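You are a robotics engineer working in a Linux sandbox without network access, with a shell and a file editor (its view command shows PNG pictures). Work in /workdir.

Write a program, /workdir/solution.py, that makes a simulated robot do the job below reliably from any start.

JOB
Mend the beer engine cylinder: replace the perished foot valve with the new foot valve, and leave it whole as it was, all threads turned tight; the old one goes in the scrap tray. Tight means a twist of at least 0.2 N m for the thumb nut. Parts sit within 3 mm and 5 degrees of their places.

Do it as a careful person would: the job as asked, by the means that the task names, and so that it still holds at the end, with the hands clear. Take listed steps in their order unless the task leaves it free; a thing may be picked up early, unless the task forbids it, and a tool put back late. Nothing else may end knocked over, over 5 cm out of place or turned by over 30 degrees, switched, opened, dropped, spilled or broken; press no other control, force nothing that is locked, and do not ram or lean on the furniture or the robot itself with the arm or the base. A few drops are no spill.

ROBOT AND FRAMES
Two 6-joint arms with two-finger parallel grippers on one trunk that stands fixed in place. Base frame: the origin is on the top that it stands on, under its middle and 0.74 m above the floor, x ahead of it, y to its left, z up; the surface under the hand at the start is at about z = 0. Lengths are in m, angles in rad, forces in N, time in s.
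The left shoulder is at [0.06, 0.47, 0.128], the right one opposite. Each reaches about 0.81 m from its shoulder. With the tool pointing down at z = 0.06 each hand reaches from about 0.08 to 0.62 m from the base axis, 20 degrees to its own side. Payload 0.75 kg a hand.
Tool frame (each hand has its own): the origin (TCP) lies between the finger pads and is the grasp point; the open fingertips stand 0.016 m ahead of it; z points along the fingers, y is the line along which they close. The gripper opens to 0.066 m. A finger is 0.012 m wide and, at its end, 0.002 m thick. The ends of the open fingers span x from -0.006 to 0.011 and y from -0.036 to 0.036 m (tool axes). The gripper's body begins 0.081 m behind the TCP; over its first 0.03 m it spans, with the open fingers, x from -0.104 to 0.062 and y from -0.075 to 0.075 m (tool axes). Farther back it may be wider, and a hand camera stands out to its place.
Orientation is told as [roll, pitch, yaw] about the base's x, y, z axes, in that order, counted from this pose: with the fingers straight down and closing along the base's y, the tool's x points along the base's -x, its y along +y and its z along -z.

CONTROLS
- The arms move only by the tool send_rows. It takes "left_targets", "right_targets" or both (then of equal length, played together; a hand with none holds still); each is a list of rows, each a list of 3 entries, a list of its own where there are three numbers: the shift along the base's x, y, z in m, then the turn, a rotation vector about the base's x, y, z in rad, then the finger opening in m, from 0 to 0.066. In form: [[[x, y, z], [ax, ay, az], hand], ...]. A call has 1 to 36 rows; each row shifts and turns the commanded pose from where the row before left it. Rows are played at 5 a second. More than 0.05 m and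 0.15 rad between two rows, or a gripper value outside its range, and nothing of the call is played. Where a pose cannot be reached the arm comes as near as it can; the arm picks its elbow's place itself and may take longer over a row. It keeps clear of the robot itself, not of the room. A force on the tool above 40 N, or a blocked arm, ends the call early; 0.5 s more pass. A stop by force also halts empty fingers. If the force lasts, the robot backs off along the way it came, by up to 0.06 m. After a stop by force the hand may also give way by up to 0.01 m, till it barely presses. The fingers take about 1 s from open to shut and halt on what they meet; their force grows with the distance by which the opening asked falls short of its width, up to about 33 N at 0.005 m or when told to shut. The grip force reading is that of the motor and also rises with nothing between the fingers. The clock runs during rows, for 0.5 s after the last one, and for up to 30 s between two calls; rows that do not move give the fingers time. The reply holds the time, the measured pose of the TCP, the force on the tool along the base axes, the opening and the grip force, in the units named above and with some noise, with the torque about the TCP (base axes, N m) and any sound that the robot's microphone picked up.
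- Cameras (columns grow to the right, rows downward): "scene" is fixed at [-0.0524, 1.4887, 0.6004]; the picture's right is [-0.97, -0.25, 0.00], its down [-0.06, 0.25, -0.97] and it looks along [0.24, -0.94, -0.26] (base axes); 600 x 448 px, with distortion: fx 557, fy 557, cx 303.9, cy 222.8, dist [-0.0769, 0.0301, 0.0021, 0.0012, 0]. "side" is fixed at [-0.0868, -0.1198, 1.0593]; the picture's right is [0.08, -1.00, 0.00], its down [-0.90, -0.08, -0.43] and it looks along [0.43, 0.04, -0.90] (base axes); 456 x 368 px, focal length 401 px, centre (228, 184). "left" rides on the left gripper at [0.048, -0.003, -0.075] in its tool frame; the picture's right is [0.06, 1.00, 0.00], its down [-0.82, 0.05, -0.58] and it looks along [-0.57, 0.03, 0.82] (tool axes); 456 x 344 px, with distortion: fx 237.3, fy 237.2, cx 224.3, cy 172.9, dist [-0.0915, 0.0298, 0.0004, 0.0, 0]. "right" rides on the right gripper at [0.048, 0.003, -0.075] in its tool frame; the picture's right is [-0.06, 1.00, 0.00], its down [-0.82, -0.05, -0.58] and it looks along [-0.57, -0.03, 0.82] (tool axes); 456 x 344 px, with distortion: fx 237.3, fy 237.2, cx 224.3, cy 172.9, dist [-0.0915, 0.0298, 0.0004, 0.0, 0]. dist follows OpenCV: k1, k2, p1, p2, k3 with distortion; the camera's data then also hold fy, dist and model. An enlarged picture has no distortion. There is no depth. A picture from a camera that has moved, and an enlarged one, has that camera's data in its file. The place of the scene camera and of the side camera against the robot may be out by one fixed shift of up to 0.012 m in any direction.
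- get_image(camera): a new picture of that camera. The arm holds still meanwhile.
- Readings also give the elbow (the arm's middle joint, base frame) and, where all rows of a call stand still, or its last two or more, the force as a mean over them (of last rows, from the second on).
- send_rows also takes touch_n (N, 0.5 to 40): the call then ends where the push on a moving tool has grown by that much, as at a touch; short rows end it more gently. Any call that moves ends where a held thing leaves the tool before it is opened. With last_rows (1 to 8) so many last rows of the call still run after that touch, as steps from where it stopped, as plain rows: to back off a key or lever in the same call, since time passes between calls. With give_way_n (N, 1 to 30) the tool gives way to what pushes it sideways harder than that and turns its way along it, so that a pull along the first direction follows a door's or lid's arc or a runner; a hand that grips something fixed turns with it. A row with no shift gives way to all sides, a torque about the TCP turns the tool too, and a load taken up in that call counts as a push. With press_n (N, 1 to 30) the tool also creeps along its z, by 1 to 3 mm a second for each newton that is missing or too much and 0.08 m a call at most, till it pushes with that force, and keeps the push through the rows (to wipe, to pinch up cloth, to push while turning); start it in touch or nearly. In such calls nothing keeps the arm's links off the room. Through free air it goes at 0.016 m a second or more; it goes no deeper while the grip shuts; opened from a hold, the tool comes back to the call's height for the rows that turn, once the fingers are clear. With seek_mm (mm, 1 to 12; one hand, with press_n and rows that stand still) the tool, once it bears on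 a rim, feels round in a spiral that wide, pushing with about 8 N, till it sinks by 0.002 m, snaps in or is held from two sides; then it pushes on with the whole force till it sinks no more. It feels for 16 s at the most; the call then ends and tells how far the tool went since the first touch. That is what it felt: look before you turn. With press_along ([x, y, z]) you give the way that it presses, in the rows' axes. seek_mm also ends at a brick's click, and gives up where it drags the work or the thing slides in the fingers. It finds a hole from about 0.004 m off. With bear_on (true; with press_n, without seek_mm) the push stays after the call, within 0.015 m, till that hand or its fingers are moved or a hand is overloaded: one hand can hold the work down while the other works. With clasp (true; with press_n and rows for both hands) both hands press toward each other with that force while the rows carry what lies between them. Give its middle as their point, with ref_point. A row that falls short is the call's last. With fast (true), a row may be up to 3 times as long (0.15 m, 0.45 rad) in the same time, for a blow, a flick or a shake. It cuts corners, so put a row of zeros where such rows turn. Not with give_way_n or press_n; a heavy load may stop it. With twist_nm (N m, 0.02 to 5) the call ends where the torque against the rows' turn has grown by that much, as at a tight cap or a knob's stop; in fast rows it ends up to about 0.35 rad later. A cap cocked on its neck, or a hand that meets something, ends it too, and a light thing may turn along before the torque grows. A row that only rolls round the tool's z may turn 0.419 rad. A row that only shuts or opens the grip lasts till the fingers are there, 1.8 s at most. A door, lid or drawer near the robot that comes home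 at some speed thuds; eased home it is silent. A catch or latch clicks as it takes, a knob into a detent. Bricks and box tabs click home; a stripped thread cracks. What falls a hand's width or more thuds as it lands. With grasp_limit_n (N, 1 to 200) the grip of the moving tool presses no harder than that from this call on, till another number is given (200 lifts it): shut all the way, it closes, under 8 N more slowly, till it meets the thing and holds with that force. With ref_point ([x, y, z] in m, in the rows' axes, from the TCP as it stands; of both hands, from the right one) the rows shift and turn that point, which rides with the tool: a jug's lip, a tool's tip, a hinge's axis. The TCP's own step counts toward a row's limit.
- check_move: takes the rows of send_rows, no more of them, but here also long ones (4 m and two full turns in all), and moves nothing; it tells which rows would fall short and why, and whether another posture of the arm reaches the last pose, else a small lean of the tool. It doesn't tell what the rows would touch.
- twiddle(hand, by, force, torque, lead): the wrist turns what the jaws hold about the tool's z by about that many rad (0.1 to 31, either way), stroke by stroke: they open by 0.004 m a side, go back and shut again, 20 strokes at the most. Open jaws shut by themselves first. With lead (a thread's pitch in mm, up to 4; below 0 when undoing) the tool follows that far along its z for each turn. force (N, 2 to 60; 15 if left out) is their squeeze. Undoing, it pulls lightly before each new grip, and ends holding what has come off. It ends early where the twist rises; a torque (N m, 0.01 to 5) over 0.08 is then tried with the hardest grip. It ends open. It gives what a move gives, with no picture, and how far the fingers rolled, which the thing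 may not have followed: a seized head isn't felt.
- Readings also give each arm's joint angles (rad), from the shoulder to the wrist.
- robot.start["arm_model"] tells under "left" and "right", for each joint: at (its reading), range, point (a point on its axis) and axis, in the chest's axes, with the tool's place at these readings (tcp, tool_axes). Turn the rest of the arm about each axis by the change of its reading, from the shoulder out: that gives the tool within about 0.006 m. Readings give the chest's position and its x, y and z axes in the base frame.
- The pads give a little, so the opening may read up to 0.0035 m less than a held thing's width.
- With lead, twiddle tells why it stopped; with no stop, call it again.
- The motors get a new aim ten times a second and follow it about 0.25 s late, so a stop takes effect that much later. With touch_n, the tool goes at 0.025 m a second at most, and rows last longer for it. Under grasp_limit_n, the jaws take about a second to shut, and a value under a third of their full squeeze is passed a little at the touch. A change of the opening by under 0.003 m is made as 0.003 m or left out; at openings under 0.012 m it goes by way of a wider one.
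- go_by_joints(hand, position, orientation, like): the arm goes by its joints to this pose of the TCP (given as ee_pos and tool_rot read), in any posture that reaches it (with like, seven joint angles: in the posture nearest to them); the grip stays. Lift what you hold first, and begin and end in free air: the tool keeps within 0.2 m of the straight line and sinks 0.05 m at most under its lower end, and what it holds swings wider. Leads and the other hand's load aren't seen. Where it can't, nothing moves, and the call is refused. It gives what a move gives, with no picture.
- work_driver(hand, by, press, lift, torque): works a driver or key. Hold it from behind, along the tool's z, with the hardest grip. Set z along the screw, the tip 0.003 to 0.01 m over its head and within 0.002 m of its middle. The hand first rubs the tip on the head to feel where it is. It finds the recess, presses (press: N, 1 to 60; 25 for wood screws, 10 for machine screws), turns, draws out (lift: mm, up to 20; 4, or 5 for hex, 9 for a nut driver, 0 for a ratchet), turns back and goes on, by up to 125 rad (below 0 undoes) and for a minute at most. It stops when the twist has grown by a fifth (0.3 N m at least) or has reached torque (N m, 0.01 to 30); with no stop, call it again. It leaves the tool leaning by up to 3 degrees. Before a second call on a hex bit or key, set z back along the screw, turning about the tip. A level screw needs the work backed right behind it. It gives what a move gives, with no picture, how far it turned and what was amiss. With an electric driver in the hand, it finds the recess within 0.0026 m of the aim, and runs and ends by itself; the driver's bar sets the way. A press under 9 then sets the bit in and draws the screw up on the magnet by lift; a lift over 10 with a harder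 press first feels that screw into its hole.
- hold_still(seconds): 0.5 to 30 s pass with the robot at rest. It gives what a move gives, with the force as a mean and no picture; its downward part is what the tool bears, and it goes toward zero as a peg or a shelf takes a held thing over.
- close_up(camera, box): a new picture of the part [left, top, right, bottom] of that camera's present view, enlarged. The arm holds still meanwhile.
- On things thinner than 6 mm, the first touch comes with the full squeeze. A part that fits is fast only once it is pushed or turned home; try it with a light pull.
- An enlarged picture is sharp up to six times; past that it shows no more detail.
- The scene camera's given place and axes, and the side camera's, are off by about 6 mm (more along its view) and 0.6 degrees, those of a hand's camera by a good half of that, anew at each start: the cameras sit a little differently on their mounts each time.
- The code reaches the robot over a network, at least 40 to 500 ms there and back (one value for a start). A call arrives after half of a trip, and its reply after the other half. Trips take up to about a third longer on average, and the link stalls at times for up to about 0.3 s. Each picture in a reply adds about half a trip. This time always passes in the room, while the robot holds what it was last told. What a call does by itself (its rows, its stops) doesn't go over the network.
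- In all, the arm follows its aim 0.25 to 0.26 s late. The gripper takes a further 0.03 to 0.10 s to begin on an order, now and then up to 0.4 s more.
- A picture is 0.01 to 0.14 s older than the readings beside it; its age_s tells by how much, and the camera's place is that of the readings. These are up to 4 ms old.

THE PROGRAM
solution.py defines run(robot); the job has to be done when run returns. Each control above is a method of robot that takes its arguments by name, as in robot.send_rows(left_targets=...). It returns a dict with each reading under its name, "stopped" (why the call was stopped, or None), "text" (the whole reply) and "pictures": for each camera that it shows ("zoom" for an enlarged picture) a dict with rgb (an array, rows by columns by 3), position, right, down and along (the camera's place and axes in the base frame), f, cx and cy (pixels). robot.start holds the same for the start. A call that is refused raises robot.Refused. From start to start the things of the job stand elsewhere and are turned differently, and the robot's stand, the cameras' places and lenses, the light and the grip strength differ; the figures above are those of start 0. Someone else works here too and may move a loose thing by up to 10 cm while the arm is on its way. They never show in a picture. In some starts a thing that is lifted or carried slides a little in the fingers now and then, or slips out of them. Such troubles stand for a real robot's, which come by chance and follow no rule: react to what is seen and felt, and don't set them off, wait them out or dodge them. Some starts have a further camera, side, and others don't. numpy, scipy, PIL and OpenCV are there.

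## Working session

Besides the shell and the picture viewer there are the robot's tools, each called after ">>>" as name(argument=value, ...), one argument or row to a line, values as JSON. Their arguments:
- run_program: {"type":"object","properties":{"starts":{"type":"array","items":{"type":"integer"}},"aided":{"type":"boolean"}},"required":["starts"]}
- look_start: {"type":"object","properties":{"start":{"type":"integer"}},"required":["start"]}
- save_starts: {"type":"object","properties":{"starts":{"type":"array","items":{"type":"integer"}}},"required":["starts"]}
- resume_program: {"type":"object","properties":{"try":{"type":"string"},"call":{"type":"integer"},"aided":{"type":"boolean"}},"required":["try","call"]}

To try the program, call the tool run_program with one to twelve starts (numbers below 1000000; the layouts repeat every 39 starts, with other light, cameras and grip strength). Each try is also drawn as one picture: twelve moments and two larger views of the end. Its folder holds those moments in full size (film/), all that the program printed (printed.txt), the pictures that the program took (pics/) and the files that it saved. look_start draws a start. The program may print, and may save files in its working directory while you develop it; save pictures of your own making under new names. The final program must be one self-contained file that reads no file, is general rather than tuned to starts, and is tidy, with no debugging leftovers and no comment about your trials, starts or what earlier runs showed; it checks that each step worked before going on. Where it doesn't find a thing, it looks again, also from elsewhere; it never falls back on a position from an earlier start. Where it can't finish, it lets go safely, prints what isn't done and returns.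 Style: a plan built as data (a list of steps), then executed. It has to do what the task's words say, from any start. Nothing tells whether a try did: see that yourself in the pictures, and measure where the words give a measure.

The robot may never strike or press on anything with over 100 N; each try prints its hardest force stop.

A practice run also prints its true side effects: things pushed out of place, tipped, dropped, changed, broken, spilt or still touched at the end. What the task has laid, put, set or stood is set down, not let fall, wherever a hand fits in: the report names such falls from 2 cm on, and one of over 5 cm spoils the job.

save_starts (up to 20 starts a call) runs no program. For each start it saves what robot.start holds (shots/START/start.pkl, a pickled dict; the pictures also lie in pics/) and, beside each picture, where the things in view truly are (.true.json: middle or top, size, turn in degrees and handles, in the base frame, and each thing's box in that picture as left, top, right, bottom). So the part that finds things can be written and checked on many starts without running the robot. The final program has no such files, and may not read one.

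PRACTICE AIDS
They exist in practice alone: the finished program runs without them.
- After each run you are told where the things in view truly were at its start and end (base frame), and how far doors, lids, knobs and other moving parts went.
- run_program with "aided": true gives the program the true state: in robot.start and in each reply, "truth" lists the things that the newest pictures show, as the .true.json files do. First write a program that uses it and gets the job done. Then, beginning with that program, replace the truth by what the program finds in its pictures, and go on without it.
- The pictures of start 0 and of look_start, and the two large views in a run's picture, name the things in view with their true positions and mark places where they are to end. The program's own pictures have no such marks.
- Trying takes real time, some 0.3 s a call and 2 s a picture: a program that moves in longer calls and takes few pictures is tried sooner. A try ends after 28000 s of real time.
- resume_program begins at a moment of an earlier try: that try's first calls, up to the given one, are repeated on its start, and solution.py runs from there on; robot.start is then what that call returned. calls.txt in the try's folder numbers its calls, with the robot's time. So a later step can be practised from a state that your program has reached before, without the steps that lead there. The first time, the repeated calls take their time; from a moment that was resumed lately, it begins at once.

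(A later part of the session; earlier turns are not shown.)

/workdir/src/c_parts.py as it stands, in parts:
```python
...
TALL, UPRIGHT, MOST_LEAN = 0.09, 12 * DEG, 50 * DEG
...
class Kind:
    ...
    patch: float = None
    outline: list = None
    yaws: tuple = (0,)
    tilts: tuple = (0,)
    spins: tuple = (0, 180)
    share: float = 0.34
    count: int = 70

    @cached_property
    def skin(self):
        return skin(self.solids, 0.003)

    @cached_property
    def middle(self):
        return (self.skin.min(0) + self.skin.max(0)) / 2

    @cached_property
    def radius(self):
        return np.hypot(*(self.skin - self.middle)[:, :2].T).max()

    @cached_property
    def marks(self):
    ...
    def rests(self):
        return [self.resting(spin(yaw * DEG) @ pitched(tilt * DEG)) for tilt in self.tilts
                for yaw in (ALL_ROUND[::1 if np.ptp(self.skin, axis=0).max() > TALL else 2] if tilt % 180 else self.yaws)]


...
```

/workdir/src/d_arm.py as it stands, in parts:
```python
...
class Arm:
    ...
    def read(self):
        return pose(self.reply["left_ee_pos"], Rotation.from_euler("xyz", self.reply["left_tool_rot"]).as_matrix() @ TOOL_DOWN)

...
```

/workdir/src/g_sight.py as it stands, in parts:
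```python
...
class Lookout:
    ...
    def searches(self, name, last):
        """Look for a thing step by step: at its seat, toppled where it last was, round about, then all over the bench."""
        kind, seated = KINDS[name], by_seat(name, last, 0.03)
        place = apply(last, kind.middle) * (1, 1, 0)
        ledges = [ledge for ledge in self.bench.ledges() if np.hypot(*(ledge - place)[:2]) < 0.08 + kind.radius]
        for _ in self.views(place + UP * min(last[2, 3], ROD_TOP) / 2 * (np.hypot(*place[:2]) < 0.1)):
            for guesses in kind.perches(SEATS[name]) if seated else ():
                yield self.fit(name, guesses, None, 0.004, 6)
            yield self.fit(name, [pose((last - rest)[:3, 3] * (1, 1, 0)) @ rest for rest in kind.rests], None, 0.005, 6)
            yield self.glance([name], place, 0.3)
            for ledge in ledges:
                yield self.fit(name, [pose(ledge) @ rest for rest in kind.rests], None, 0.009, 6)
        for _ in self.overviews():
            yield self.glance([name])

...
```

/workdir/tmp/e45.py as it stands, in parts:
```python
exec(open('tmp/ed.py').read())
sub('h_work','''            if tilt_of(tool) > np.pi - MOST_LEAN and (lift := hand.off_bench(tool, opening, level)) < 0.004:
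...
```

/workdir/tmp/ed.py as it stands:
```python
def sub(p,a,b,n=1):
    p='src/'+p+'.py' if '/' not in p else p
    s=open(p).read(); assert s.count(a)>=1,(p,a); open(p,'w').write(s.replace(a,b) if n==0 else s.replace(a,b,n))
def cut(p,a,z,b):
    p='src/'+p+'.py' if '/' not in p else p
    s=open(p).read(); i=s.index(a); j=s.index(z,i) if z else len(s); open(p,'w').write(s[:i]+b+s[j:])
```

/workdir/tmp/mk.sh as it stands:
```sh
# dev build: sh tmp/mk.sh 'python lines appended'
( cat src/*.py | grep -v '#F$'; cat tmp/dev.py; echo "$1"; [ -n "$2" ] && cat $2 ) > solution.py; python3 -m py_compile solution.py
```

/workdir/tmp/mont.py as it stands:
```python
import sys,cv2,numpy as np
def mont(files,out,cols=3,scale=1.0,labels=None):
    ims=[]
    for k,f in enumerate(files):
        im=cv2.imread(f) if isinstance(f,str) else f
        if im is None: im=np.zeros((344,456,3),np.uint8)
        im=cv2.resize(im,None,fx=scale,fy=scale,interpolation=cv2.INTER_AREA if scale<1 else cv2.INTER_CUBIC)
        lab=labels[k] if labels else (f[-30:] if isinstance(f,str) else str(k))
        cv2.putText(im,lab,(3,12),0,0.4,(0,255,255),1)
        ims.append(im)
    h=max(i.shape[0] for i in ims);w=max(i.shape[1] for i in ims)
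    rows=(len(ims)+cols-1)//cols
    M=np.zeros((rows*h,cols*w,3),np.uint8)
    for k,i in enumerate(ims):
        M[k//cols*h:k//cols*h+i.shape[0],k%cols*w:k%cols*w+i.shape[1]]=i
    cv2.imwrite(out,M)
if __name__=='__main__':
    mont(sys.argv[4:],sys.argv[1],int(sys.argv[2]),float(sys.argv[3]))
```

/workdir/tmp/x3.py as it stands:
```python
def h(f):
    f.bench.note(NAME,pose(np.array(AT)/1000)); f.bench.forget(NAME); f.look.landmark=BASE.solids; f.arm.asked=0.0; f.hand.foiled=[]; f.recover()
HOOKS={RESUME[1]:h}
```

>>> resume_program(
  try="054_start8",
  call=192,
)

```text
start 8: the program ran to its end; ended at 330 s after 6 calls; force stops 0; side effects: none; picture: runs/056_start8/film.png
truly, at the start (base frame, m): foot valve middle [0.355, 0.034, 0.017], turned 20.0 degrees; valve cage middle [0.264, 0.191, 0.047], turned -87.0 degrees; steel barrel middle [0.264, 0.191, 0.097], turned -87.0 degrees; piston middle [0.264, 0.191, 0.136], turned -87.0 degrees; top cover middle [0.264, 0.191, 0.165], turned -87.0 degrees; thumb nut middle [0.261, 0.241, 0.172], turned -87.0 degrees; thumb nut middle [0.266, 0.141, 0.172], turned -87.0 degrees; scrap tray top [0.379, 0.253, 0.004], turned 154.0 degrees; tasting glass middle [0.35, -0.611, 0.035], turned 93.0 degrees; tasting glass middle [0.262, -0.615, 0.035], turned 93.0 degrees; tasting glass middle [0.438, -0.607, 0.035], turned 93.0 degrees; scrap tray middle [0.379, 0.253, 0.013], turned 154.0 degrees; red miniature middle [0.441, -0.691, 0.053], turned -87.0 degrees; coil spring middle [0.3, -0.208, 0.037], turned 93.0 degrees; valve spindle middle [0.358, -0.205, 0.043], turned 93.0 degrees; leaflet middle [0.57, 0.202, 0.133], turned -86.0 degrees
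truly, at the end (base frame, m): foot valve middle [0.355, 0.034, 0.017], turned 20.0 degrees; valve cage middle [0.264, 0.191, 0.047], turned -87.0 degrees; steel barrel middle [0.264, 0.191, 0.098], turned -87.0 degrees; piston middle [0.264, 0.191, 0.136], turned -87.0 degrees; top cover middle [0.195, 0.065, 0.016], turned -78.0 degrees; thumb nut middle [0.123, 0.186, 0.007], turned 145.0 degrees; thumb nut middle [0.047, 0.182, 0.007], turned 149.0 degrees; scrap tray top [0.379, 0.253, 0.004], turned 154.0 degrees; tasting glass middle [0.35, -0.611, 0.035], turned 93.0 degrees; tasting glass middle [0.262, -0.615, 0.035], turned 93.0 degrees; sealing ring middle [0.297, -0.15, 0.033], turned 93.0 degrees; tasting glass middle [0.438, -0.607, 0.035], turned 93.0 degrees; red miniature middle [0.441, -0.691, 0.053], turned -87.0 degrees; scrap tray middle [0.379, 0.253, 0.013], turned 154.0 degrees; measure badge middle [0.355, -0.149, 0.022], turned -87.0 degrees; coil spring middle [0.3, -0.208, 0.037], turned 93.0 degrees
```

```bash
cd /workdir && grep -v 'glance\|_rack' runs/056_start8/log.txt | cut -c1-200 | head -70
```

```text
STEP 4 take off the cover t=312 call 175 cpu 0
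   find cover
  [031_cover] share 0.88/0.84 n 288 d [6.7 7.6 0.7] [ 0.1 -0.   9.7] at [ -74.3 -122.9    0.7] tilt 0.1 yaw 9.7
  [032_cover] share 0.82/0.73 n 431 d [-0.2 -1.1 -1.3] [-0.3  0.2 -0.1] at [ -74.6 -124.    -0.6] tilt 0.3 yaw 9.6
   choose room 0.028 clutter 0.00 yaw -80.4 lean [ 0. -0.] at [ -74.2 -126.    22.4]
STEP 5 take out the piston t=329 call 181 cpu 12
```

```bash
cd /workdir && sh tmp/mk.sh 'RESUME=("053_start14",6); LAST=7; NAME="barrel"; AT=(-86.7,-66,133.3)' tmp/x3.py
```

```text
(no output)
```

>>> resume_program(
  try="053_start14",
  call=243,
)

```text
start 14: the program ran to its end; ended at 447 s after 32 calls; force stops 0; side effects: none; picture: runs/057_start14/film.png
truly, at the start (base frame, m): foot valve middle [0.399, 0.034, 0.017], turned -66.0 degrees; valve cage middle [0.305, 0.166, 0.047], turned -90.0 degrees; steel barrel middle [0.305, 0.166, 0.097], turned -90.0 degrees; piston middle [0.305, 0.166, 0.136], turned -90.0 degrees; top cover middle [0.305, 0.166, 0.165], turned -90.0 degrees; thumb nut middle [0.305, 0.216, 0.172], turned -90.0 degrees; thumb nut middle [0.304, 0.116, 0.172], turned -90.0 degrees; scrap tray top [0.381, -0.061, 0.004], turned -89.0 degrees; tasting glass middle [0.262, -0.638, 0.035], turned 90.0 degrees; tasting glass middle [0.35, -0.639, 0.035], turned 90.0 degrees; tasting glass middle [0.438, -0.639, 0.035], turned 90.0 degrees; coil spring middle [0.32, -0.234, 0.037], turned 90.0 degrees; valve spindle middle [0.378, -0.234, 0.043], turned 90.0 degrees; red miniature middle [0.437, -0.724, 0.053], turned -90.0 degrees; leaflet middle [0.622, -0.354, 0.133], turned -90.0 degrees; sealing ring middle [0.321, -0.176, 0.033], turned 90.0 degrees
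truly, at the end (base frame, m): foot valve middle [0.399, 0.034, 0.017], turned -66.0 degrees; valve cage middle [0.303, 0.167, 0.047], turned -90.0 degrees; steel barrel middle [0.095, 0.025, 0.058], turned -26.0 degrees; piston middle [0.445, 0.247, 0.076], turned -60.0 degrees; top cover middle [0.305, 0.36, 0.016], turned -60.0 degrees; thumb nut middle [0.164, 0.166, 0.007], turned 145.0 degrees; thumb nut middle [0.162, 0.099, 0.007], turned -164.0 degrees; perished foot valve middle [0.305, 0.166, 0.035], turned -90.0 degrees; scrap tray top [0.381, -0.061, 0.004], turned -89.0 degrees; tasting glass middle [0.262, -0.638, 0.035], turned 90.0 degrees; tasting glass middle [0.35, -0.639, 0.035], turned 90.0 degrees; tasting glass middle [0.438, -0.639, 0.035], turned 90.0 degrees; coil spring middle [0.32, -0.234, 0.037], turned 90.0 degrees; valve spindle middle [0.378, -0.234, 0.043], turned 90.0 degrees; red miniature middle [0.437, -0.724, 0.053], turned -90.0 degrees; leaflet middle [0.622, -0.354, 0.133], turned -90.0 degrees
```

```bash
cd /workdir && grep -v 'glance\|_rack' runs/057_start14/log.txt | cut -c1-200 | head -70; sh tmp/mk.sh 'RESUME=("053_start2",6); LAST=7; NAME="barrel"; AT=(12.1,156.4,171.8)' tmp/x3.py
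```

```text
STEP 6 take off the barrel t=368 call 221 cpu 0
   find barrel
  [045_barrel] share 0.16/0.10 n 111 d [ 8.5  0.9 24. ] [-81.2  57.2  84.9] at [-78.2 -65.1  24. ] tilt 87.4 yaw 107.6
  [046_barrel] share 0.24/0.21 n 169 d [-32.3 -74.2  32.3] [-54.7  75.2  56.6] at [  13.  -364.8   32.3] tilt 88.1 yaw 71.3
  [047_barrel] share 0.32/0.23 n 177 d [ -4.9 -58.4  35.3] [-71.1  73.6  65.5] at [   4.1 -416.2   35.3] tilt 94.6 yaw -90.8
  [048_barrel] share 0.25/0.24 n 87 d [-30.2 -15.6  27. ] [-34.8  84.6  35. ] at [-131.9   11.4   27. ] tilt 89.6 yaw 43.6
  [050_barrel] share 0.42/0.37 n 115 d [61.7 20.8 19.2] [ 134.7    1.7 -117.4] at [ 61.7 -27.2  53.2] tilt 97.9 yaw -0.7
  [051_barrel] share 0.41/0.35 n 103 d [21.7 19.6 48.8] [-0.6 79.7  0.4] at [-65.  -46.4  48.8] tilt 79.7 yaw -0.7
  [052_barrel] share 0.18/0.16 n 206 d [-2.5 14.3 -2.4] [ 1.3  0.6 -0. ] at [-140.2  -18.2   -2.4] tilt 1.5 yaw -0.0
  [053_barrel] share 0.20/0.18 n 104 d [47.9 20.2 26.4] [ 109.9   30.6 -109.6] at [-134.4  -78.8   26.4] tilt 90.2 yaw 30.9
  [054_barrel] share 0.22/0.20 n 156 d [-11.2  76.7  20.6] [ 58.9  71.  -62.7] at [-148.9    1.7   20.6] tilt 86.3 yaw -77.1
  [056_barrel] share 0.58/0.58 n 118 d [-25.4  89.4  13.7] [ 69.2  68.9 -69.5] at [-25.4  41.4  47.7] tilt 89.7 yaw -75.7
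  [057_barrel] share 0.47/0.21 n 198 d [11.3 -0.4 22.3] [1.4 0.2 0.7] at [-14.1  41.   70. ] tilt 91.0 yaw 97.6
  [058_barrel] share 0.49/0.42 n 219 d [2.8 4.7 3.6] [-0.6  0.  -0.2] at [-22.6  46.2  51.2] tilt 89.1 yaw -86.9
  [059_barrel] share 0.71/0.32 n 73 d [ 11.9  11.6 -33.5] [ 5.1 -0.1 -1.2] at [-13.5  53.   14.2] tilt 94.7 yaw 87.4
  [060_barrel] share 0.46/0.14 n 181 d [16.2  7.8 -2.4] [0.7 0.2 0.5] at [-9.1 49.2 45.3] tilt 90.3 yaw 106.3
  [061_barrel] share 0.13/0.12 n 129 d [-20.6  10.6  29.5] [-98.   44.3  98.7] at [-107.3  -55.4   29.5] tilt 89.5 yaw 131.0
  [062_barrel] share 0.45/0.35 n 138 d [50.3 55.4 21.7] [102.7  43.5 -98.2] at [-195.4 -127.6   21.7] tilt 92.5 yaw 44.4
  [063_barrel] share 0.11/0.05 n 84 d [53.2 18.4 31.8] [ 119.3   20.8 -114.6] at [-288.1   71.9   31.8] tilt 92.3 yaw 26.0
  [064_barrel] share 0.66/0.57 n 198 d [  3.2 -30.3   0.6] [ 0.5 -0.7  0.1] at [-209.2 -141.9    0.6] tilt 0.8 yaw 0.1
  [066_barrel] share 0.68/0.58 n 260 d [-0.6 -0.2 -2.6] [-0.5  0.7 -0. ] at [-209.8 -142.1   -2. ] tilt 0.1 yaw 0.1
   choose room 0.02 clutter 0.00 yaw -29.9 lean [ 0. -0.] at [-208.1 -142.9  100.5]
STEP 7 take out the valve cage t=447 call 253 cpu 49
```

>>> resume_program(
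  try="053_start2",
  call=229,
)

```text
start 2: the program crashed; ended at 929 s after 186 calls; force stops 0; side effects: none; picture: runs/058_start2/film.png
truly, at the start (base frame, m): foot valve middle [0.392, 0.24, 0.017], turned -17.0 degrees; valve cage middle [0.284, 0.203, 0.047], turned -87.0 degrees; steel barrel middle [0.284, 0.203, 0.097], turned -87.0 degrees; piston middle [0.284, 0.203, 0.136], turned -87.0 degrees; top cover middle [0.284, 0.203, 0.165], turned -87.0 degrees; thumb nut middle [0.282, 0.253, 0.172], turned -87.0 degrees; thumb nut middle [0.286, 0.153, 0.172], turned -87.0 degrees; scrap tray top [0.207, 0.06, 0.004], turned 148.0 degrees; tasting glass middle [0.279, -0.603, 0.035], turned 93.0 degrees; tasting glass middle [0.367, -0.599, 0.035], turned 93.0 degrees; tasting glass middle [0.455, -0.595, 0.035], turned 93.0 degrees; leaflet middle [0.556, 0.182, 0.133], turned -88.0 degrees; red miniature middle [0.458, -0.68, 0.053], turned -87.0 degrees; coil spring middle [0.318, -0.196, 0.037], turned 93.0 degrees; valve spindle middle [0.376, -0.193, 0.043], turned 93.0 degrees; scrap tray middle [0.207, 0.06, 0.013], turned 148.0 degrees
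truly, at the end (base frame, m): foot valve middle [0.392, 0.24, 0.017], turned -17.0 degrees; valve cage middle [0.284, 0.202, 0.047], turned -86.0 degrees; steel barrel middle [0.271, 0.262, 0.093], turned 5.0 degrees; piston middle [0.346, 0.417, 0.076], turned -42.0 degrees; top cover middle [0.025, 0.171, 0.016], turned -132.0 degrees; thumb nut middle [0.144, 0.198, 0.007], turned 151.0 degrees; thumb nut middle [0.279, 0.379, 0.007], turned -114.0 degrees; scrap tray top [0.207, 0.06, 0.004], turned 148.0 degrees; scrap tray middle [0.207, 0.06, 0.013], turned 148.0 degrees; leaflet middle [0.556, 0.182, 0.133], turned -88.0 degrees; tasting glass middle [0.279, -0.603, 0.035], turned 93.0 degrees; sealing ring middle [0.316, -0.138, 0.033], turned 93.0 degrees; tasting glass middle [0.367, -0.599, 0.035], turned 93.0 degrees; measure badge middle [0.374, -0.137, 0.022], turned -87.0 degrees; tasting glass middle [0.455, -0.595, 0.035], turned 93.0 degrees; coil spring middle [0.318, -0.196, 0.037], turned 93.0 degrees
Traceback (most recent call last):
  File "solution.py", line 2141, in run
    if dev_step(fitter, number, purpose): return  #D
       ~~~~~~~~^^^^^^^^^^^^^^^^^^^^^^^^^
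  File "solution.py", line 2220, in dev_step
    if number in HOOKS: return HOOKS[number](f)
                               ~~~~~~~~~~~~~^^^
  File "solution.py", line 2225, in h
    f.bench.note(NAME,pose(np.array(AT)/1000)); f.bench.forget(NAME); f.look.landmark=BASE.solids; f.arm.asked=0.0; f.hand.foiled=[]; f.recover()
                                                                                                                                      ~~~~~~~~~^^
  File "solution.py", line 2087, in recover
    self.look.find(name)
    ~~~~~~~~~~~~~~^^^^^^
  File "solution.py", line 1561, in find
    raise Trouble(f"the {name} was not found")
<run_path>.Trouble: the barrel was not found
```

```bash
cd /workdir && grep -v 'glance\|_rack' runs/058_start2/log.txt | cut -c1-200 | head -70
```

```text
STEP 6 take off the barrel t=379 call 208 cpu 1
   find barrel
  [043_barrel] share 0.24/0.23 n 89 d [  1.9 -30.8  23.3] [ 71.1  53.  -87.5] at [ 14.  125.6  23.3] tilt 78.1 yaw -106.0
  [044_barrel] share 0.37/0.34 n 75 d [ 2.  64.8 31.3] [ 69.1  68.8 -69.7] at [124.6 275.6  31.3] tilt 89.5 yaw -92.7
  [045_barrel] share 0.30/0.23 n 199 d [  8.9 -16.7  -1.4] [-3.1  0.4  0.3] at [165.  150.8  -1.4] tilt 3.1 yaw 0.3
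  [046_barrel] share 0.22/0.19 n 65 d [-51.7  31.   30.2] [ 24.4  94.7 -21.5] at [113.5 238.8  30.2] tilt 97.0 yaw 150.3
  [048_barrel] share 0.28/0.24 n 125 d [-19.2  20.8  26.9] [-14.1  88.2  14.2] at [ -7.1 177.2  26.9] tilt 89.1 yaw 11.4
  [049_barrel] share 0.37/0.37 n 109 d [ 6.8 78.6 41. ] [ 71.1  66.1 -73.4] at [ 61.4 159.6  41. ] tilt 88.3 yaw -97.9
  [050_barrel] share 0.36/0.33 n 103 d [ 60.2 -21.   42.5] [-116.3   30.2  106.3] at [147.3  35.6  42.5] tilt 95.1 yaw -29.3
  [051_barrel] share 0.71/0.34 n 94 d [-66.3  16.1  33.2] [-1.6 91.5  1.6] at [  2.8 379.5  33.2] tilt 91.6 yaw -177.1
  [053_barrel] share 0.24/0.23 n 144 d [-7.4 -1.9  0.9] [1.1 1.4 0.2] at [  4.7 154.5   0.9] tilt 1.7 yaw 0.2
  [054_barrel] share 0.25/0.23 n 196 d [ 72.5 -57.1  50.3] [-125.2   32.7   97.2] at [96.6 60.3 50.3] tilt 104.3 yaw -28.5
  [055_barrel] share 0.47/0.39 n 79 d [-26.3 -29.3  27.8] [-4.2 77.3  4.3] at [129.5 159.3  27.8] tilt 77.4 yaw 3.1
  [056_barrel] share 0.33/0.27 n 102 d [ 1.8 33.6 31.9] [ 91.7  52.2 -90.8] at [ -7.1 -59.   31.9] tilt 90.5 yaw 58.4
  [058_barrel] share 0.33/0.30 n 114 d [12.4 -3.  32.5] [-0.  88.5  0. ] at [ 24.5 153.4  32.5] tilt 88.5 yaw -0.8
  [059_barrel] share 0.32/0.27 n 130 d [-2.4 -0.6 -1.7] [ 1.2 -0.3  0.2] at [-11.3  77.8  -1.7] tilt 1.2 yaw 0.2
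  [060_barrel] share 0.35/0.35 n 89 d [ -2.6 -59.9  37.8] [-74.   75.1  65. ] at [123.2 302.7  37.8] tilt 97.4 yaw -90.6
  [061_barrel] share 0.35/0.33 n 74 d [83.3  8.9 43.6] [-134.2    2.9  117.1] at [254.6 167.6  43.6] tilt 97.8 yaw -1.3
  [063_barrel] share 0.17/0.16 n 85 d [ 15.5 -15.6  35.5] [-38.8  89.7  35.4] at [ 27.6 140.8  35.5] tilt 95.6 yaw -134.6
  [064_barrel] share 0.30/0.26 n 149 d [-3.9 -4.3 -2.9] [-1.7  1.5  0.3] at [26.2 86.1 -2.9] tilt 2.2 yaw 0.3
  [065_barrel] share 0.45/0.36 n 93 d [69.7  2.  28.7] [ 128.5    3.  -123.2] at [-15.  -30.8  28.7] tilt 92.4 yaw 1.1
  [066_barrel] share 0.34/0.33 n 97 d [-33.2  46.6  26. ] [ 35.   84.8 -35.1] at [-138.3  -22.8   26. ] tilt 89.8 yaw -47.8
  [068_barrel] share 0.39/0.39 n 79 d [ 21.7 -38.4  23.9] [ 85.3  50.4 -91.8] at [ 33.8 118.   23.9] tilt 85.4 yaw -108.8
  [069_barrel] share 0.48/0.46 n 86 d [ 29.1 -43.9  36.3] [-69.4  70.3  68.3] at [131.5 153.9  36.3] tilt 90.9 yaw -91.5
  [071_barrel] share 0.34/0.21 n 208 d [21.4 -4.1  3.4] [-1.4  0.1  0. ] at [153.  149.8  39.7] tilt 92.2 yaw -94.1
  [072_barrel] share 0.31/0.23 n 220 d [ 9.5 -7.8  6.1] [-4.1  0.1 -0.2] at [141.1 146.   42.4] tilt 95.0 yaw -91.8
  [073_barrel] share 0.49/0.47 n 280 d [  4.6 -18.2   8.5] [1.3 0.1 0.9] at [136.2 135.7  44.8] tilt 89.6 yaw 110.9
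  [074_barrel] share 0.43/0.39 n 199 d [14.7 -3.9 -7.2] [4.  0.1 0.9] at [146.2 150.   29.1] tilt 86.9 yaw 93.0
  [075_barrel] share 0.57/0.56 n 108 d [13.6 69.1 35.1] [ 69.4  69.5 -69.2] at [423.8 278.9  35.1] tilt 90.2 yaw 105.9
  [077_barrel] share 0.61/0.46 n 102 d [56.9 -2.2 51.1] [-129.9    5.6  118.9] at [ 50.9 360.8  51.1] tilt 95.0 yaw -1.7
  [078_barrel] share 0.31/0.29 n 137 d [ 4.5  3.1 -1.5] [ 3.  -2.1 -0.3] at [20.  80.9 -1.5] tilt 3.7 yaw -0.3
  [079_barrel] share 0.68/0.23 n 95 d [ 39.4 -33.   34. ] [-94.8  48.2  94.8] at [153.4 135.4  34. ] tilt 89.9 yaw 63.3
  [081_barrel] share 0.32/0.27 n 75 d [19.4 43.7 35. ] [ 74.3  55.2 -85.8] at [ 238.4 -250.3   35. ] tilt 81.7 yaw -105.9
  [082_barrel] share 0.18/0.14 n 134 d [7.1 4.  2.6] [-1.1 -0.3  0. ] at [ 178.1 -233.     2.6] tilt 1.1 yaw 0.0
  [083_barrel] share 0.43/0.31 n 137 d [-2.5 60.6 33.7] [ 69.2  70.3 -68.2] at [   3.5 -307.9   33.7] tilt 90.8 yaw 92.2
  [085_barrel] share 0.27/0.23 n 149 d [-73.9 -40.   33.7] [-7.8 89.1  7.9] at [ -13.7 -324.6   33.7] tilt 89.3 yaw 14.1
  [086_barrel] share 0.29/0.28 n 169 d [77.1 17.7 43.9] [ 122.1   21.2 -111.3] at [ 100.6 -290.9   43.9] tilt 95.3 yaw 18.1
  [087_barrel] share 0.41/0.31 n 151 d [-28.   56.1  36.1] [ 69.7  70.5 -68.1] at [   1.4 -310.5   36.1] tilt 91.3 yaw 89.1
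  [089_barrel] share 0.23/0.21 n 84 d [-41.2 -42.7  27.7] [-35.8  86.4  34.9] at [  7.3 -30.7  27.7] tilt 91.6 yaw -135.4
  [090_barrel] share 0.29/0.28 n 98 d [39.4 22.2 40.6] [ 95.5  53.9 -88.2] at [   5.6 -305.    40.6] tilt 94.5 yaw 56.5
  [091_barrel] share 0.30/0.26 n 79 d [50.7 25.5 32.9] [ 114.2   28.6 -109.4] at [125.7  68.   32.9] tilt 92.5 yaw 29.3
  [093_barrel] share 0.42/0.39 n 156 d [-1.8 65.5 38.8] [ 70.3  71.7 -67.2] at [133.2 262.7  38.8] tilt 92.6 yaw 91.4
  [094_barrel] share 0.30/0.28 n 176 d [ 3.5 74.8 26.4] [ 79.6  63.1 -78.3] at [174.8 254.1  26.4] tilt 90.9 yaw 72.6
  [095_barrel] share 0.31/0.27 n 74 d [63.2 10.5 36.3] [-132.     0.2  122.2] at [159.6 175.2  36.3] tilt 94.4 yaw 0.0
  [097_barrel] share 0.41/0.35 n 86 d [ 27.8 -61.3  41.7] [-69.5  69.9  68.7] at [ 231.8 -361.3   41.7] tilt 90.6 yaw -89.0
  [098_barrel] share 0.54/0.27 n 74 d [ 75.4 -26.2  36.9] [ 131.3    5.8 -117.6] at [  96.4 -320.2   36.9] tilt 96.3 yaw 3.5
  [099_barrel] share 0.30/0.30 n 86 d [-1.5 42.7 32.9] [ 46.6  85.4 -43.3] at [129.8   0.9  32.9] tilt 94.1 yaw 122.2
  [101_barrel] share 0.40/0.37 n 120 d [-55.1  -6.2  52.4] [-22.  103.5  18.2] at [100.9 356.8  52.4] tilt 105.1 yaw -158.8
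  [102_barrel] share 0.52/0.38 n 125 d [-54.   13.2  33.3] [  8.4  78.8 -10.8] at [ 47.2 378.9  33.3] tilt 79.1 yaw -14.8
  [103_barrel] share 0.52/0.41 n 162 d [-35.5   1.2  38.5] [ 1.4 88.4 -1.5] at [158.7 373.   38.5] tilt 88.4 yaw -2.9
  [105_barrel] share 0.34/0.31 n 105 d [63.2 11.2 28.4] [-114.3    5.4  132.2] at [ 69.2 383.2  28.4] tilt 81.7 yaw 169.2
  [106_barrel] share 0.57/0.43 n 93 d [89.7 -0.3 50.6] [-130.9    7.7  115.8] at [ 53.7 362.7  50.6] tilt 97.0 yaw -3.8
  [107_barrel] share 0.29/0.26 n 123 d [44.6 -0.5 21.5] [  99.9   36.3 -107.1] at [179.1 169.8  21.5] tilt 86.0 yaw -137.9
  [109_barrel] share 0.41/0.36 n 78 d [ 16.3 -37.9  45.8] [-67.6  73.8  64.7] at [111.6 145.2  45.8] tilt 92.8 yaw -100.3
  [110_barrel] share 0.35/0.28 n 110 d [ 40.  -48.6  23.4] [-81.7  43.8 102.7] at [433.  179.4  23.4] tilt 77.5 yaw 129.6
  [111_barrel] share 0.61/0.33 n 78 d [  9.4 -41.   24.4] [-72.6  58.4  80.8] at [426.8 228.6  24.4] tilt 83.3 yaw 96.2
  [113_barrel] share 0.32/0.27 n 101 d [-39.7 -67.7  32.7] [-41.2  80.8  42.8] at [ -54.3 -406.5   32.7] tilt 88.0 yaw 56.0
  [114_barrel] share 0.46/0.36 n 104 d [ 63.1 -28.2  33.9] [-123.1    2.7  128.8] at [ 105.1 -319.2   33.9] tilt 87.4 yaw 177.2
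  [115_barrel] share 0.31/0.26 n 74 d [-9.5 43.5 33.9] [ 42.8  80.3 -44.5] at [  13.8 -341.2   33.9] tilt 88.0 yaw -59.8
  [117_barrel] share 0.24/0.24 n 89 d [  2.3 -57.6  24.7] [-69.2  68.4  70.1] at [-132.7  -30.2   24.7] tilt 89.3 yaw 91.6
  [118_barrel] share 0.29/0.26 n 96 d [ 7.1 45.6 29.1] [ 68.4  67.5 -70.7] at [-119.3   23.8   29.1] tilt 88.1 yaw -91.1
  [119_barrel] share 0.28/0.26 n 80 d [  3.3 -52.7  25.2] [-80.   59.4  82.4] at [-123.1   12.5   25.2] tilt 88.3 yaw 105.3
  [121_barrel] share 0.31/0.28 n 90 d [-44.2 -26.4  28.7] [-20.6  88.1  20.8] at [-30.1 177.4  28.7] tilt 89.8 yaw 35.8
  [122_barrel] share 0.30/0.30 n 78 d [-65.3 -17.6  30.2] [-19.7  90.7  18.8] at [ -9.1 186.2  30.2] tilt 92.2 yaw -152.0
  [123_barrel] share 0.33/0.33 n 80 d [ 22.  -32.1  39. ] [-99.9  49.4  92.9] at [ -1.8 180.2  39. ] tilt 94.2 yaw -54.6
  [125_barrel] share 0.44/0.38 n 74 d [ 27.4 -67.6  41.2] [-69.2  75.2  63.2] at [ 225.4 -352.6   41.2] tilt 95.0 yaw -93.1
  [126_barrel] share 0.67/0.65 n 137 d [ 52.4 -10.9  33.5] [ 127.7    1.3 -125.7] at [ 102.9 -316.5   33.5] tilt 90.9 yaw 3.5
  [128_barrel] share 0.39/0.35 n 294 d [-1.2 -6.8  0.9] [ 0.  -1.6  0.7] at [ 101.7 -323.4   34.4] tilt 92.5 yaw 2.5
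  [129_barrel] share 0.70/0.59 n 116 d [-46.4  -7.4  26.7] [-4.  87.7  4.4] at [  -8.1 -316.1   26.7] tilt 87.7 yaw 10.1
  [131_barrel] share 0.49/0.35 n 203 d [ -4.7 -19.4  12.8] [ 0.9 -3.3 -0.7] at [ -12.8 -335.5   39.5] tilt 84.4 yaw 12.8
```

```bash
cd /workdir && cat > tmp/e46.py <<'E'
exec(open('tmp/ed.py').read())
sub('g_sight','< 0.08 + kind.radius]','< 0.07 + kind.length]')
sub('c_parts','''    @cached_property
    def marks(self):''','''    @cached_property
    def length(self):
        return np.ptp(self.skin, axis=0).max()

    @cached_property
    def marks(self):''')
sub('c_parts','1 if np.ptp(self.skin, axis=0).max() > TALL else 2','1 if self.length > TALL else 2')
E
python3 tmp/e46.py;  sh tmp/mk.sh 'RESUME=("053_start2",6); LAST=7; NAME="barrel"; AT=(12.1,156.4,171.8)' tmp/x3.py; python3 tmp/mont.py tmp/m.png 2 1 runs/058_start2/047_glance.jpg runs/058_start2/052_glance.jpg runs/058_start2/059_barrel.jpg runs/058_start2/126_barrel.jpg
```

```text
(no output)
```

View /workdir/tmp/m.png

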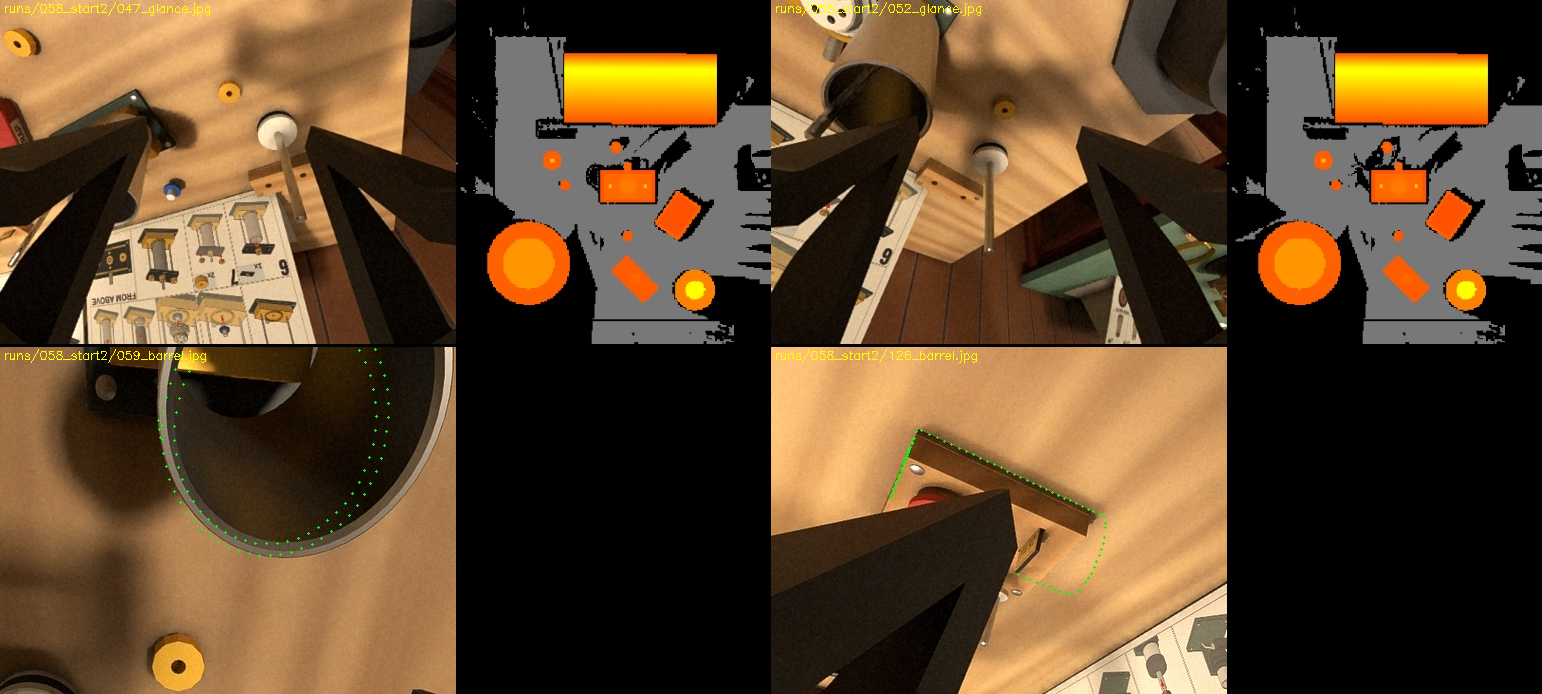

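>>> resume_program(
  try="053_start2",
  call=229,
)

```text
start 2: the program ran to its end; ended at 1324 s after 355 calls; force stops 0; side effects: none; picture: runs/059_start2/film.png
truly, at the start (base frame, m): foot valve middle [0.392, 0.24, 0.017], turned -17.0 degrees; valve cage middle [0.284, 0.203, 0.047], turned -87.0 degrees; steel barrel middle [0.284, 0.203, 0.097], turned -87.0 degrees; piston middle [0.284, 0.203, 0.136], turned -87.0 degrees; top cover middle [0.284, 0.203, 0.165], turned -87.0 degrees; thumb nut middle [0.282, 0.253, 0.172], turned -87.0 degrees; thumb nut middle [0.286, 0.153, 0.172], turned -87.0 degrees; scrap tray top [0.207, 0.06, 0.004], turned 148.0 degrees; tasting glass middle [0.279, -0.603, 0.035], turned 93.0 degrees; tasting glass middle [0.367, -0.599, 0.035], turned 93.0 degrees; tasting glass middle [0.455, -0.595, 0.035], turned 93.0 degrees; leaflet middle [0.556, 0.182, 0.133], turned -88.0 degrees; red miniature middle [0.458, -0.68, 0.053], turned -87.0 degrees; coil spring middle [0.318, -0.196, 0.037], turned 93.0 degrees; valve spindle middle [0.376, -0.193, 0.043], turned 93.0 degrees; scrap tray middle [0.207, 0.06, 0.013], turned 148.0 degrees
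truly, at the end (base frame, m): foot valve middle [0.392, 0.24, 0.017], turned -17.0 degrees; valve cage middle [0.284, 0.202, 0.047], turned -86.0 degrees; steel barrel middle [0.271, 0.262, 0.093], turned 5.0 degrees; piston middle [0.346, 0.417, 0.076], turned -42.0 degrees; top cover middle [0.025, 0.171, 0.016], turned -132.0 degrees; thumb nut middle [0.144, 0.198, 0.007], turned 151.0 degrees; thumb nut middle [0.279, 0.379, 0.007], turned -114.0 degrees; scrap tray top [0.207, 0.06, 0.004], turned 148.0 degrees; tasting glass middle [0.279, -0.603, 0.035], turned 93.0 degrees; tasting glass middle [0.367, -0.599, 0.035], turned 93.0 degrees; tasting glass middle [0.455, -0.595, 0.035], turned 93.0 degrees; red miniature middle [0.458, -0.68, 0.053], turned -87.0 degrees; coil spring middle [0.318, -0.196, 0.037], turned 93.0 degrees; valve spindle middle [0.376, -0.193, 0.043], turned 93.0 degrees; leaflet middle [0.556, 0.182, 0.133], turned -88.0 degrees; blue miniature middle [0.461, -0.746, 0.053], turned -87.0 degrees
Trouble while trying to take off the barrel: something is in the way of the hand
Trouble while trying to take off the barrel: the fingers did not get the barrel
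Trouble while trying to take off the barrel: the fingers did not get the barrel
Trouble while trying to take off the barrel: the barrel was not found
Trouble while trying to take off the barrel: dev: no more searching
Trouble while trying to take off the barrel: dev: no more searching
Trouble while trying to take off the barrel: dev: no more searching
Trouble while trying to take off the barrel: dev: no more searching
Not done: take off the barrel; take out the valve cage; put the perished valve in the scrap tray; fit the new valve; put back the valve cage; put back the barrel; put back the piston; put back the cover; run the left nut down; run the right nut down; tighten the nuts; make sure that the cylinder is whole; make sure that the perished valve is in the scrap tray; take the hand clear
```

```bash
cd /workdir && grep -v 'glance\|_rack' runs/059_start2/log.txt | cut -c1-200 | head -50
```

```text
STEP 6 take off the barrel t=379 call 208 cpu 0
   find barrel
  [043_barrel] share 0.22/0.19 n 122 d [-3.1 -2.  24.1] [ 10.5  85.8 -11.2] at [  9.  154.4  24.1] tilt 86.3 yaw -14.4
  [044_barrel] share 0.29/0.21 n 199 d [  6.9 -16.1  -1. ] [-2.8  1.   0.1] at [163.  151.5  -1. ] tilt 3.0 yaw 0.0
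  [045_barrel] share 0.16/0.14 n 102 d [ 21.1 -50.7  36.4] [-92.   54.   88.7] at [149.7 148.1  36.4] tilt 92.0 yaw -59.1
  [046_barrel] share 0.20/0.18 n 92 d [59.  55.7 23.6] [ 104.9   36.7 -105. ] at [230.4 263.4  23.6] tilt 90.0 yaw -86.1
  [048_barrel] share 0.54/0.42 n 72 d [ 49.  -48.1  47.3] [-106.4   42.8   97.8] at [49.  -0.1 81.3] tilt 94.8 yaw -44.0
  [049_barrel] share 0.29/0.28 n 103 d [-5.4  2.9 24.5] [  92.8   41.8 -102.6] at [  6.7 159.3  24.5] tilt 84.3 yaw -131.3
  [050_barrel] share 0.72/0.46 n 89 d [-75.7  18.5  31.2] [ 0.4 89.4 -0.4] at [ -6.6 381.9  31.2] tilt 89.4 yaw -4.2
  [052_barrel] share 0.43/0.34 n 118 d [59.   1.3 33.7] [-137.1   -0.   116.6] at [59.  49.3 67.7] tilt 99.2 yaw 0.0
  [053_barrel] share 0.23/0.22 n 134 d [-14.2 -14.8  39.6] [ 41.6  86.9 -39.1] at [ -2.1 141.6  39.6] tilt 93.8 yaw 131.2
  [054_barrel] share 0.24/0.22 n 198 d [ 72.5 -57.   50.4] [-125.3   32.6   97.2] at [96.6 60.4 50.4] tilt 104.4 yaw -28.3
  [055_barrel] share 0.34/0.31 n 97 d [-20.  -56.9  33.9] [-57.4  78.2  55.5] at [136.1 142.   33.9] tilt 91.9 yaw -105.5
  [056_barrel] share 0.43/0.36 n 100 d [ 0.8 56.4 29.1] [ 71.   70.2 -68.9] at [-11.1 -57.2  29.1] tilt 91.7 yaw 89.6
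  [058_barrel] share 0.48/0.40 n 180 d [-7.7  9.7 -0.7] [-4.8 -1.2  2.3] at [-7.7 57.7 33.3] tilt 4.9 yaw 2.4
  [059_barrel] share 0.33/0.32 n 89 d [15.3  0.5 23.5] [ 0.3 84.4 -0.3] at [ 27.4 156.9  23.5] tilt 84.4 yaw -0.2
  [060_barrel] share 0.39/0.30 n 91 d [-13.3 -83.   42.1] [-74.6  74.3  65.9] at [-31.2  -4.6  42.1] tilt 97.0 yaw -89.5
  [061_barrel] share 0.36/0.34 n 86 d [ 17.2 -11.9   1.1] [-2.6 -0.5 -1.2] at [140.  347.7   1.1] tilt 2.7 yaw -1.2
  [062_barrel] share 0.61/0.59 n 73 d [22.2 49.6 36.3] [ 70.5  72.5 -66.7] at [190.5 205.3  36.3] tilt 93.3 yaw 92.7
  [064_barrel] share 0.72/0.70 n 166 d [  5.8 -25.7   8.9] [-4.6  0.6 -2.1] at [196.3 179.6  45.2] tilt 88.7 yaw -119.3
   choose room 0.012 clutter 0.00 yaw -120.0 lean [-4.3 -2.5] at [191.9  57.4  92.7]
   slide [-50.   0.   0.] t=491 off [-0.3 -0.4  4.5] [-0.2 -0.5  0.5] F [0.7, -0.2, 0.7] Tz 0.06 o 0.0 q5 -1.64
   slid t=497 off [-49.4   6.  -36.1] [0.6 0.7 0.9] F [3.6, -1.1, -0.5] Tz -0.07 o 0.0 q5 -1.60
   find barrel
  [068_barrel] share 0.46/0.33 n 127 d [20.  -1.8 54.8] [-69.   67.   71.2] at [191.3 177.8  54.8] tilt 88.0 yaw 88.2
  [069_barrel] share 0.86/0.54 n 101 d [ 7.4 77.5 41.1] [ 68.8  71.1 -66.8] at [415.1 301.6  41.1] tilt 91.4 yaw 79.7
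  [071_barrel] share 0.46/0.32 n 235 d [7.4 8.3 5.1] [ 2.6 -0.   0.7] at [422.5 309.9  46.3] tilt 93.9 yaw 86.8
  [072_barrel] share 0.31/0.29 n 89 d [39.8 -3.9 27. ] [-65.1  63.4  73.6] at [211.1 175.7  27. ] tilt 82.9 yaw 91.3
  [073_barrel] share 0.64/0.49 n 78 d [66.5  0.8 33.7] [-129.     5.9  119.8] at [254.4 377.7  33.7] tilt 94.2 yaw -3.2
  [075_barrel] share 0.40/0.23 n 224 d [ 6.9 25.  13. ] [-2.6 -4.9  4.4] at [260.3 400.9  47.9] tilt 99.3 yaw -13.8
  [076_barrel] share 0.53/0.32 n 229 d [10.7  9.5 11.7] [-1.7 -2.4  2.3] at [264.1 385.4  46.6] tilt 96.7 yaw -14.3
  [077_barrel] share 0.13/0.12 n 245 d [ 1.  -2.3 -2.2] [ 0.1  0.4 -0.1] at [254.4 373.6  32.7] tilt 93.8 yaw -2.4
  [078_barrel] share 0.35/0.20 n 230 d [ 6.4 20.5 14. ] [-2.7 -4.5  3.7] at [259.8 396.3  49. ] tilt 98.9 yaw -15.9
  [079_barrel] share 0.59/0.24 n 73 d [ 30.5 -20.4  39.5] [ 70.2  70.3 -68.8] at [201.8 159.2  39.5] tilt 91.3 yaw 96.0
  [080_barrel] share 0.15/0.13 n 108 d [-37.2  38.3  30.7] [ 32.2  84.4 -33. ] at [ 19.5 151.4  30.7] tilt 88.7 yaw -44.6
  [081_barrel] share 0.48/0.22 n 122 d [-0.7 50.7 31.3] [ 69.   68.4 -70. ] at [202.8 242.2  31.3] tilt 89.1 yaw -91.4
  [082_barrel] share 0.20/0.19 n 71 d [-61.9  17.6  34.8] [ 10.7  90.2 -10.6] at [339.  196.3  34.8] tilt 90.7 yaw 168.2
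  [084_barrel] share 0.45/0.41 n 96 d [20.6 -2.4 29.4] [ 68.7  64.  -74.4] at [191.9 177.2  29.4] tilt 85.4 yaw -93.1
  [085_barrel] share 0.28/0.24 n 82 d [-59.9   0.3  27.1] [ 2.1 90.  -2.1] at [347.2 221.7  27.1] tilt 90.1 yaw 169.9
  [086_barrel] share 0.28/0.28 n 76 d [-46.2  21.9  24.2] [ 9.4 89.6 -9.4] at [336.7 201.1  24.2] tilt 90.0 yaw -12.5
  [087_barrel] share 0.23/0.20 n 87 d [50.6 31.  30.9] [ 111.9   30.6 -108.5] at [407.3 243.1  30.9] tilt 91.8 yaw 30.3
  [089_barrel] share 0.19/0.17 n 102 d [-4.5 15.1 29.7] [ 102.5   31.2 -112.2] at [166.8 194.7  29.7] tilt 84.8 yaw -146.1
  [090_barrel] share 0.32/0.30 n 121 d [-38.8 -23.   32.2] [-23.5  87.5  23.6] at [209.9 375.1  32.2] tilt 89.8 yaw 24.1
  [091_barrel] share 0.51/0.48 n 79 d [-31.8  16.9  29.6] [-3.4 92.4  2.8] at [243.9 384.2  29.6] tilt 92.5 yaw -169.6
  [093_barrel] share 0.18/0.16 n 215 d [ 1.5 -1.2 -5.6] [ 0.9 -2.3  2.8] at [245.  380.3  25.8] tilt 90.1 yaw 108.9
  [094_barrel] share 0.12/0.10 n 237 d [-0.6 -0.6  0.2] [ 0.3 -0.9  1. ] at [242.9 380.9  31.6] tilt 91.6 yaw -174.4
  [095_barrel] share 0.17/0.16 n 228 d [-0.9 -1.6  1.5] [0.3 2.3 1.8] at [242.6 379.9  33. ] tilt 94.7 yaw -177.0
  [096_barrel] share 0.25/0.21 n 90 d [ -3.3 -25.2  24.9] [-107.1   27.6  114. ] at [168.  154.4  24.9] tilt 86.4 yaw 149.4
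  [097_barrel] share 0.31/0.28 n 118 d [ 29.6 -47.3  37.3] [-100.9   43.6   98.6] at [62.5 75.2 37.3] tilt 91.3 yaw -43.0
  [098_barrel] share 0.77/0.62 n 148 d [92.5 -2.8  7.4] [-111.6    0.2  141.1] at [302.2 206.3   7.4] tilt 76.7 yaw 179.9
```

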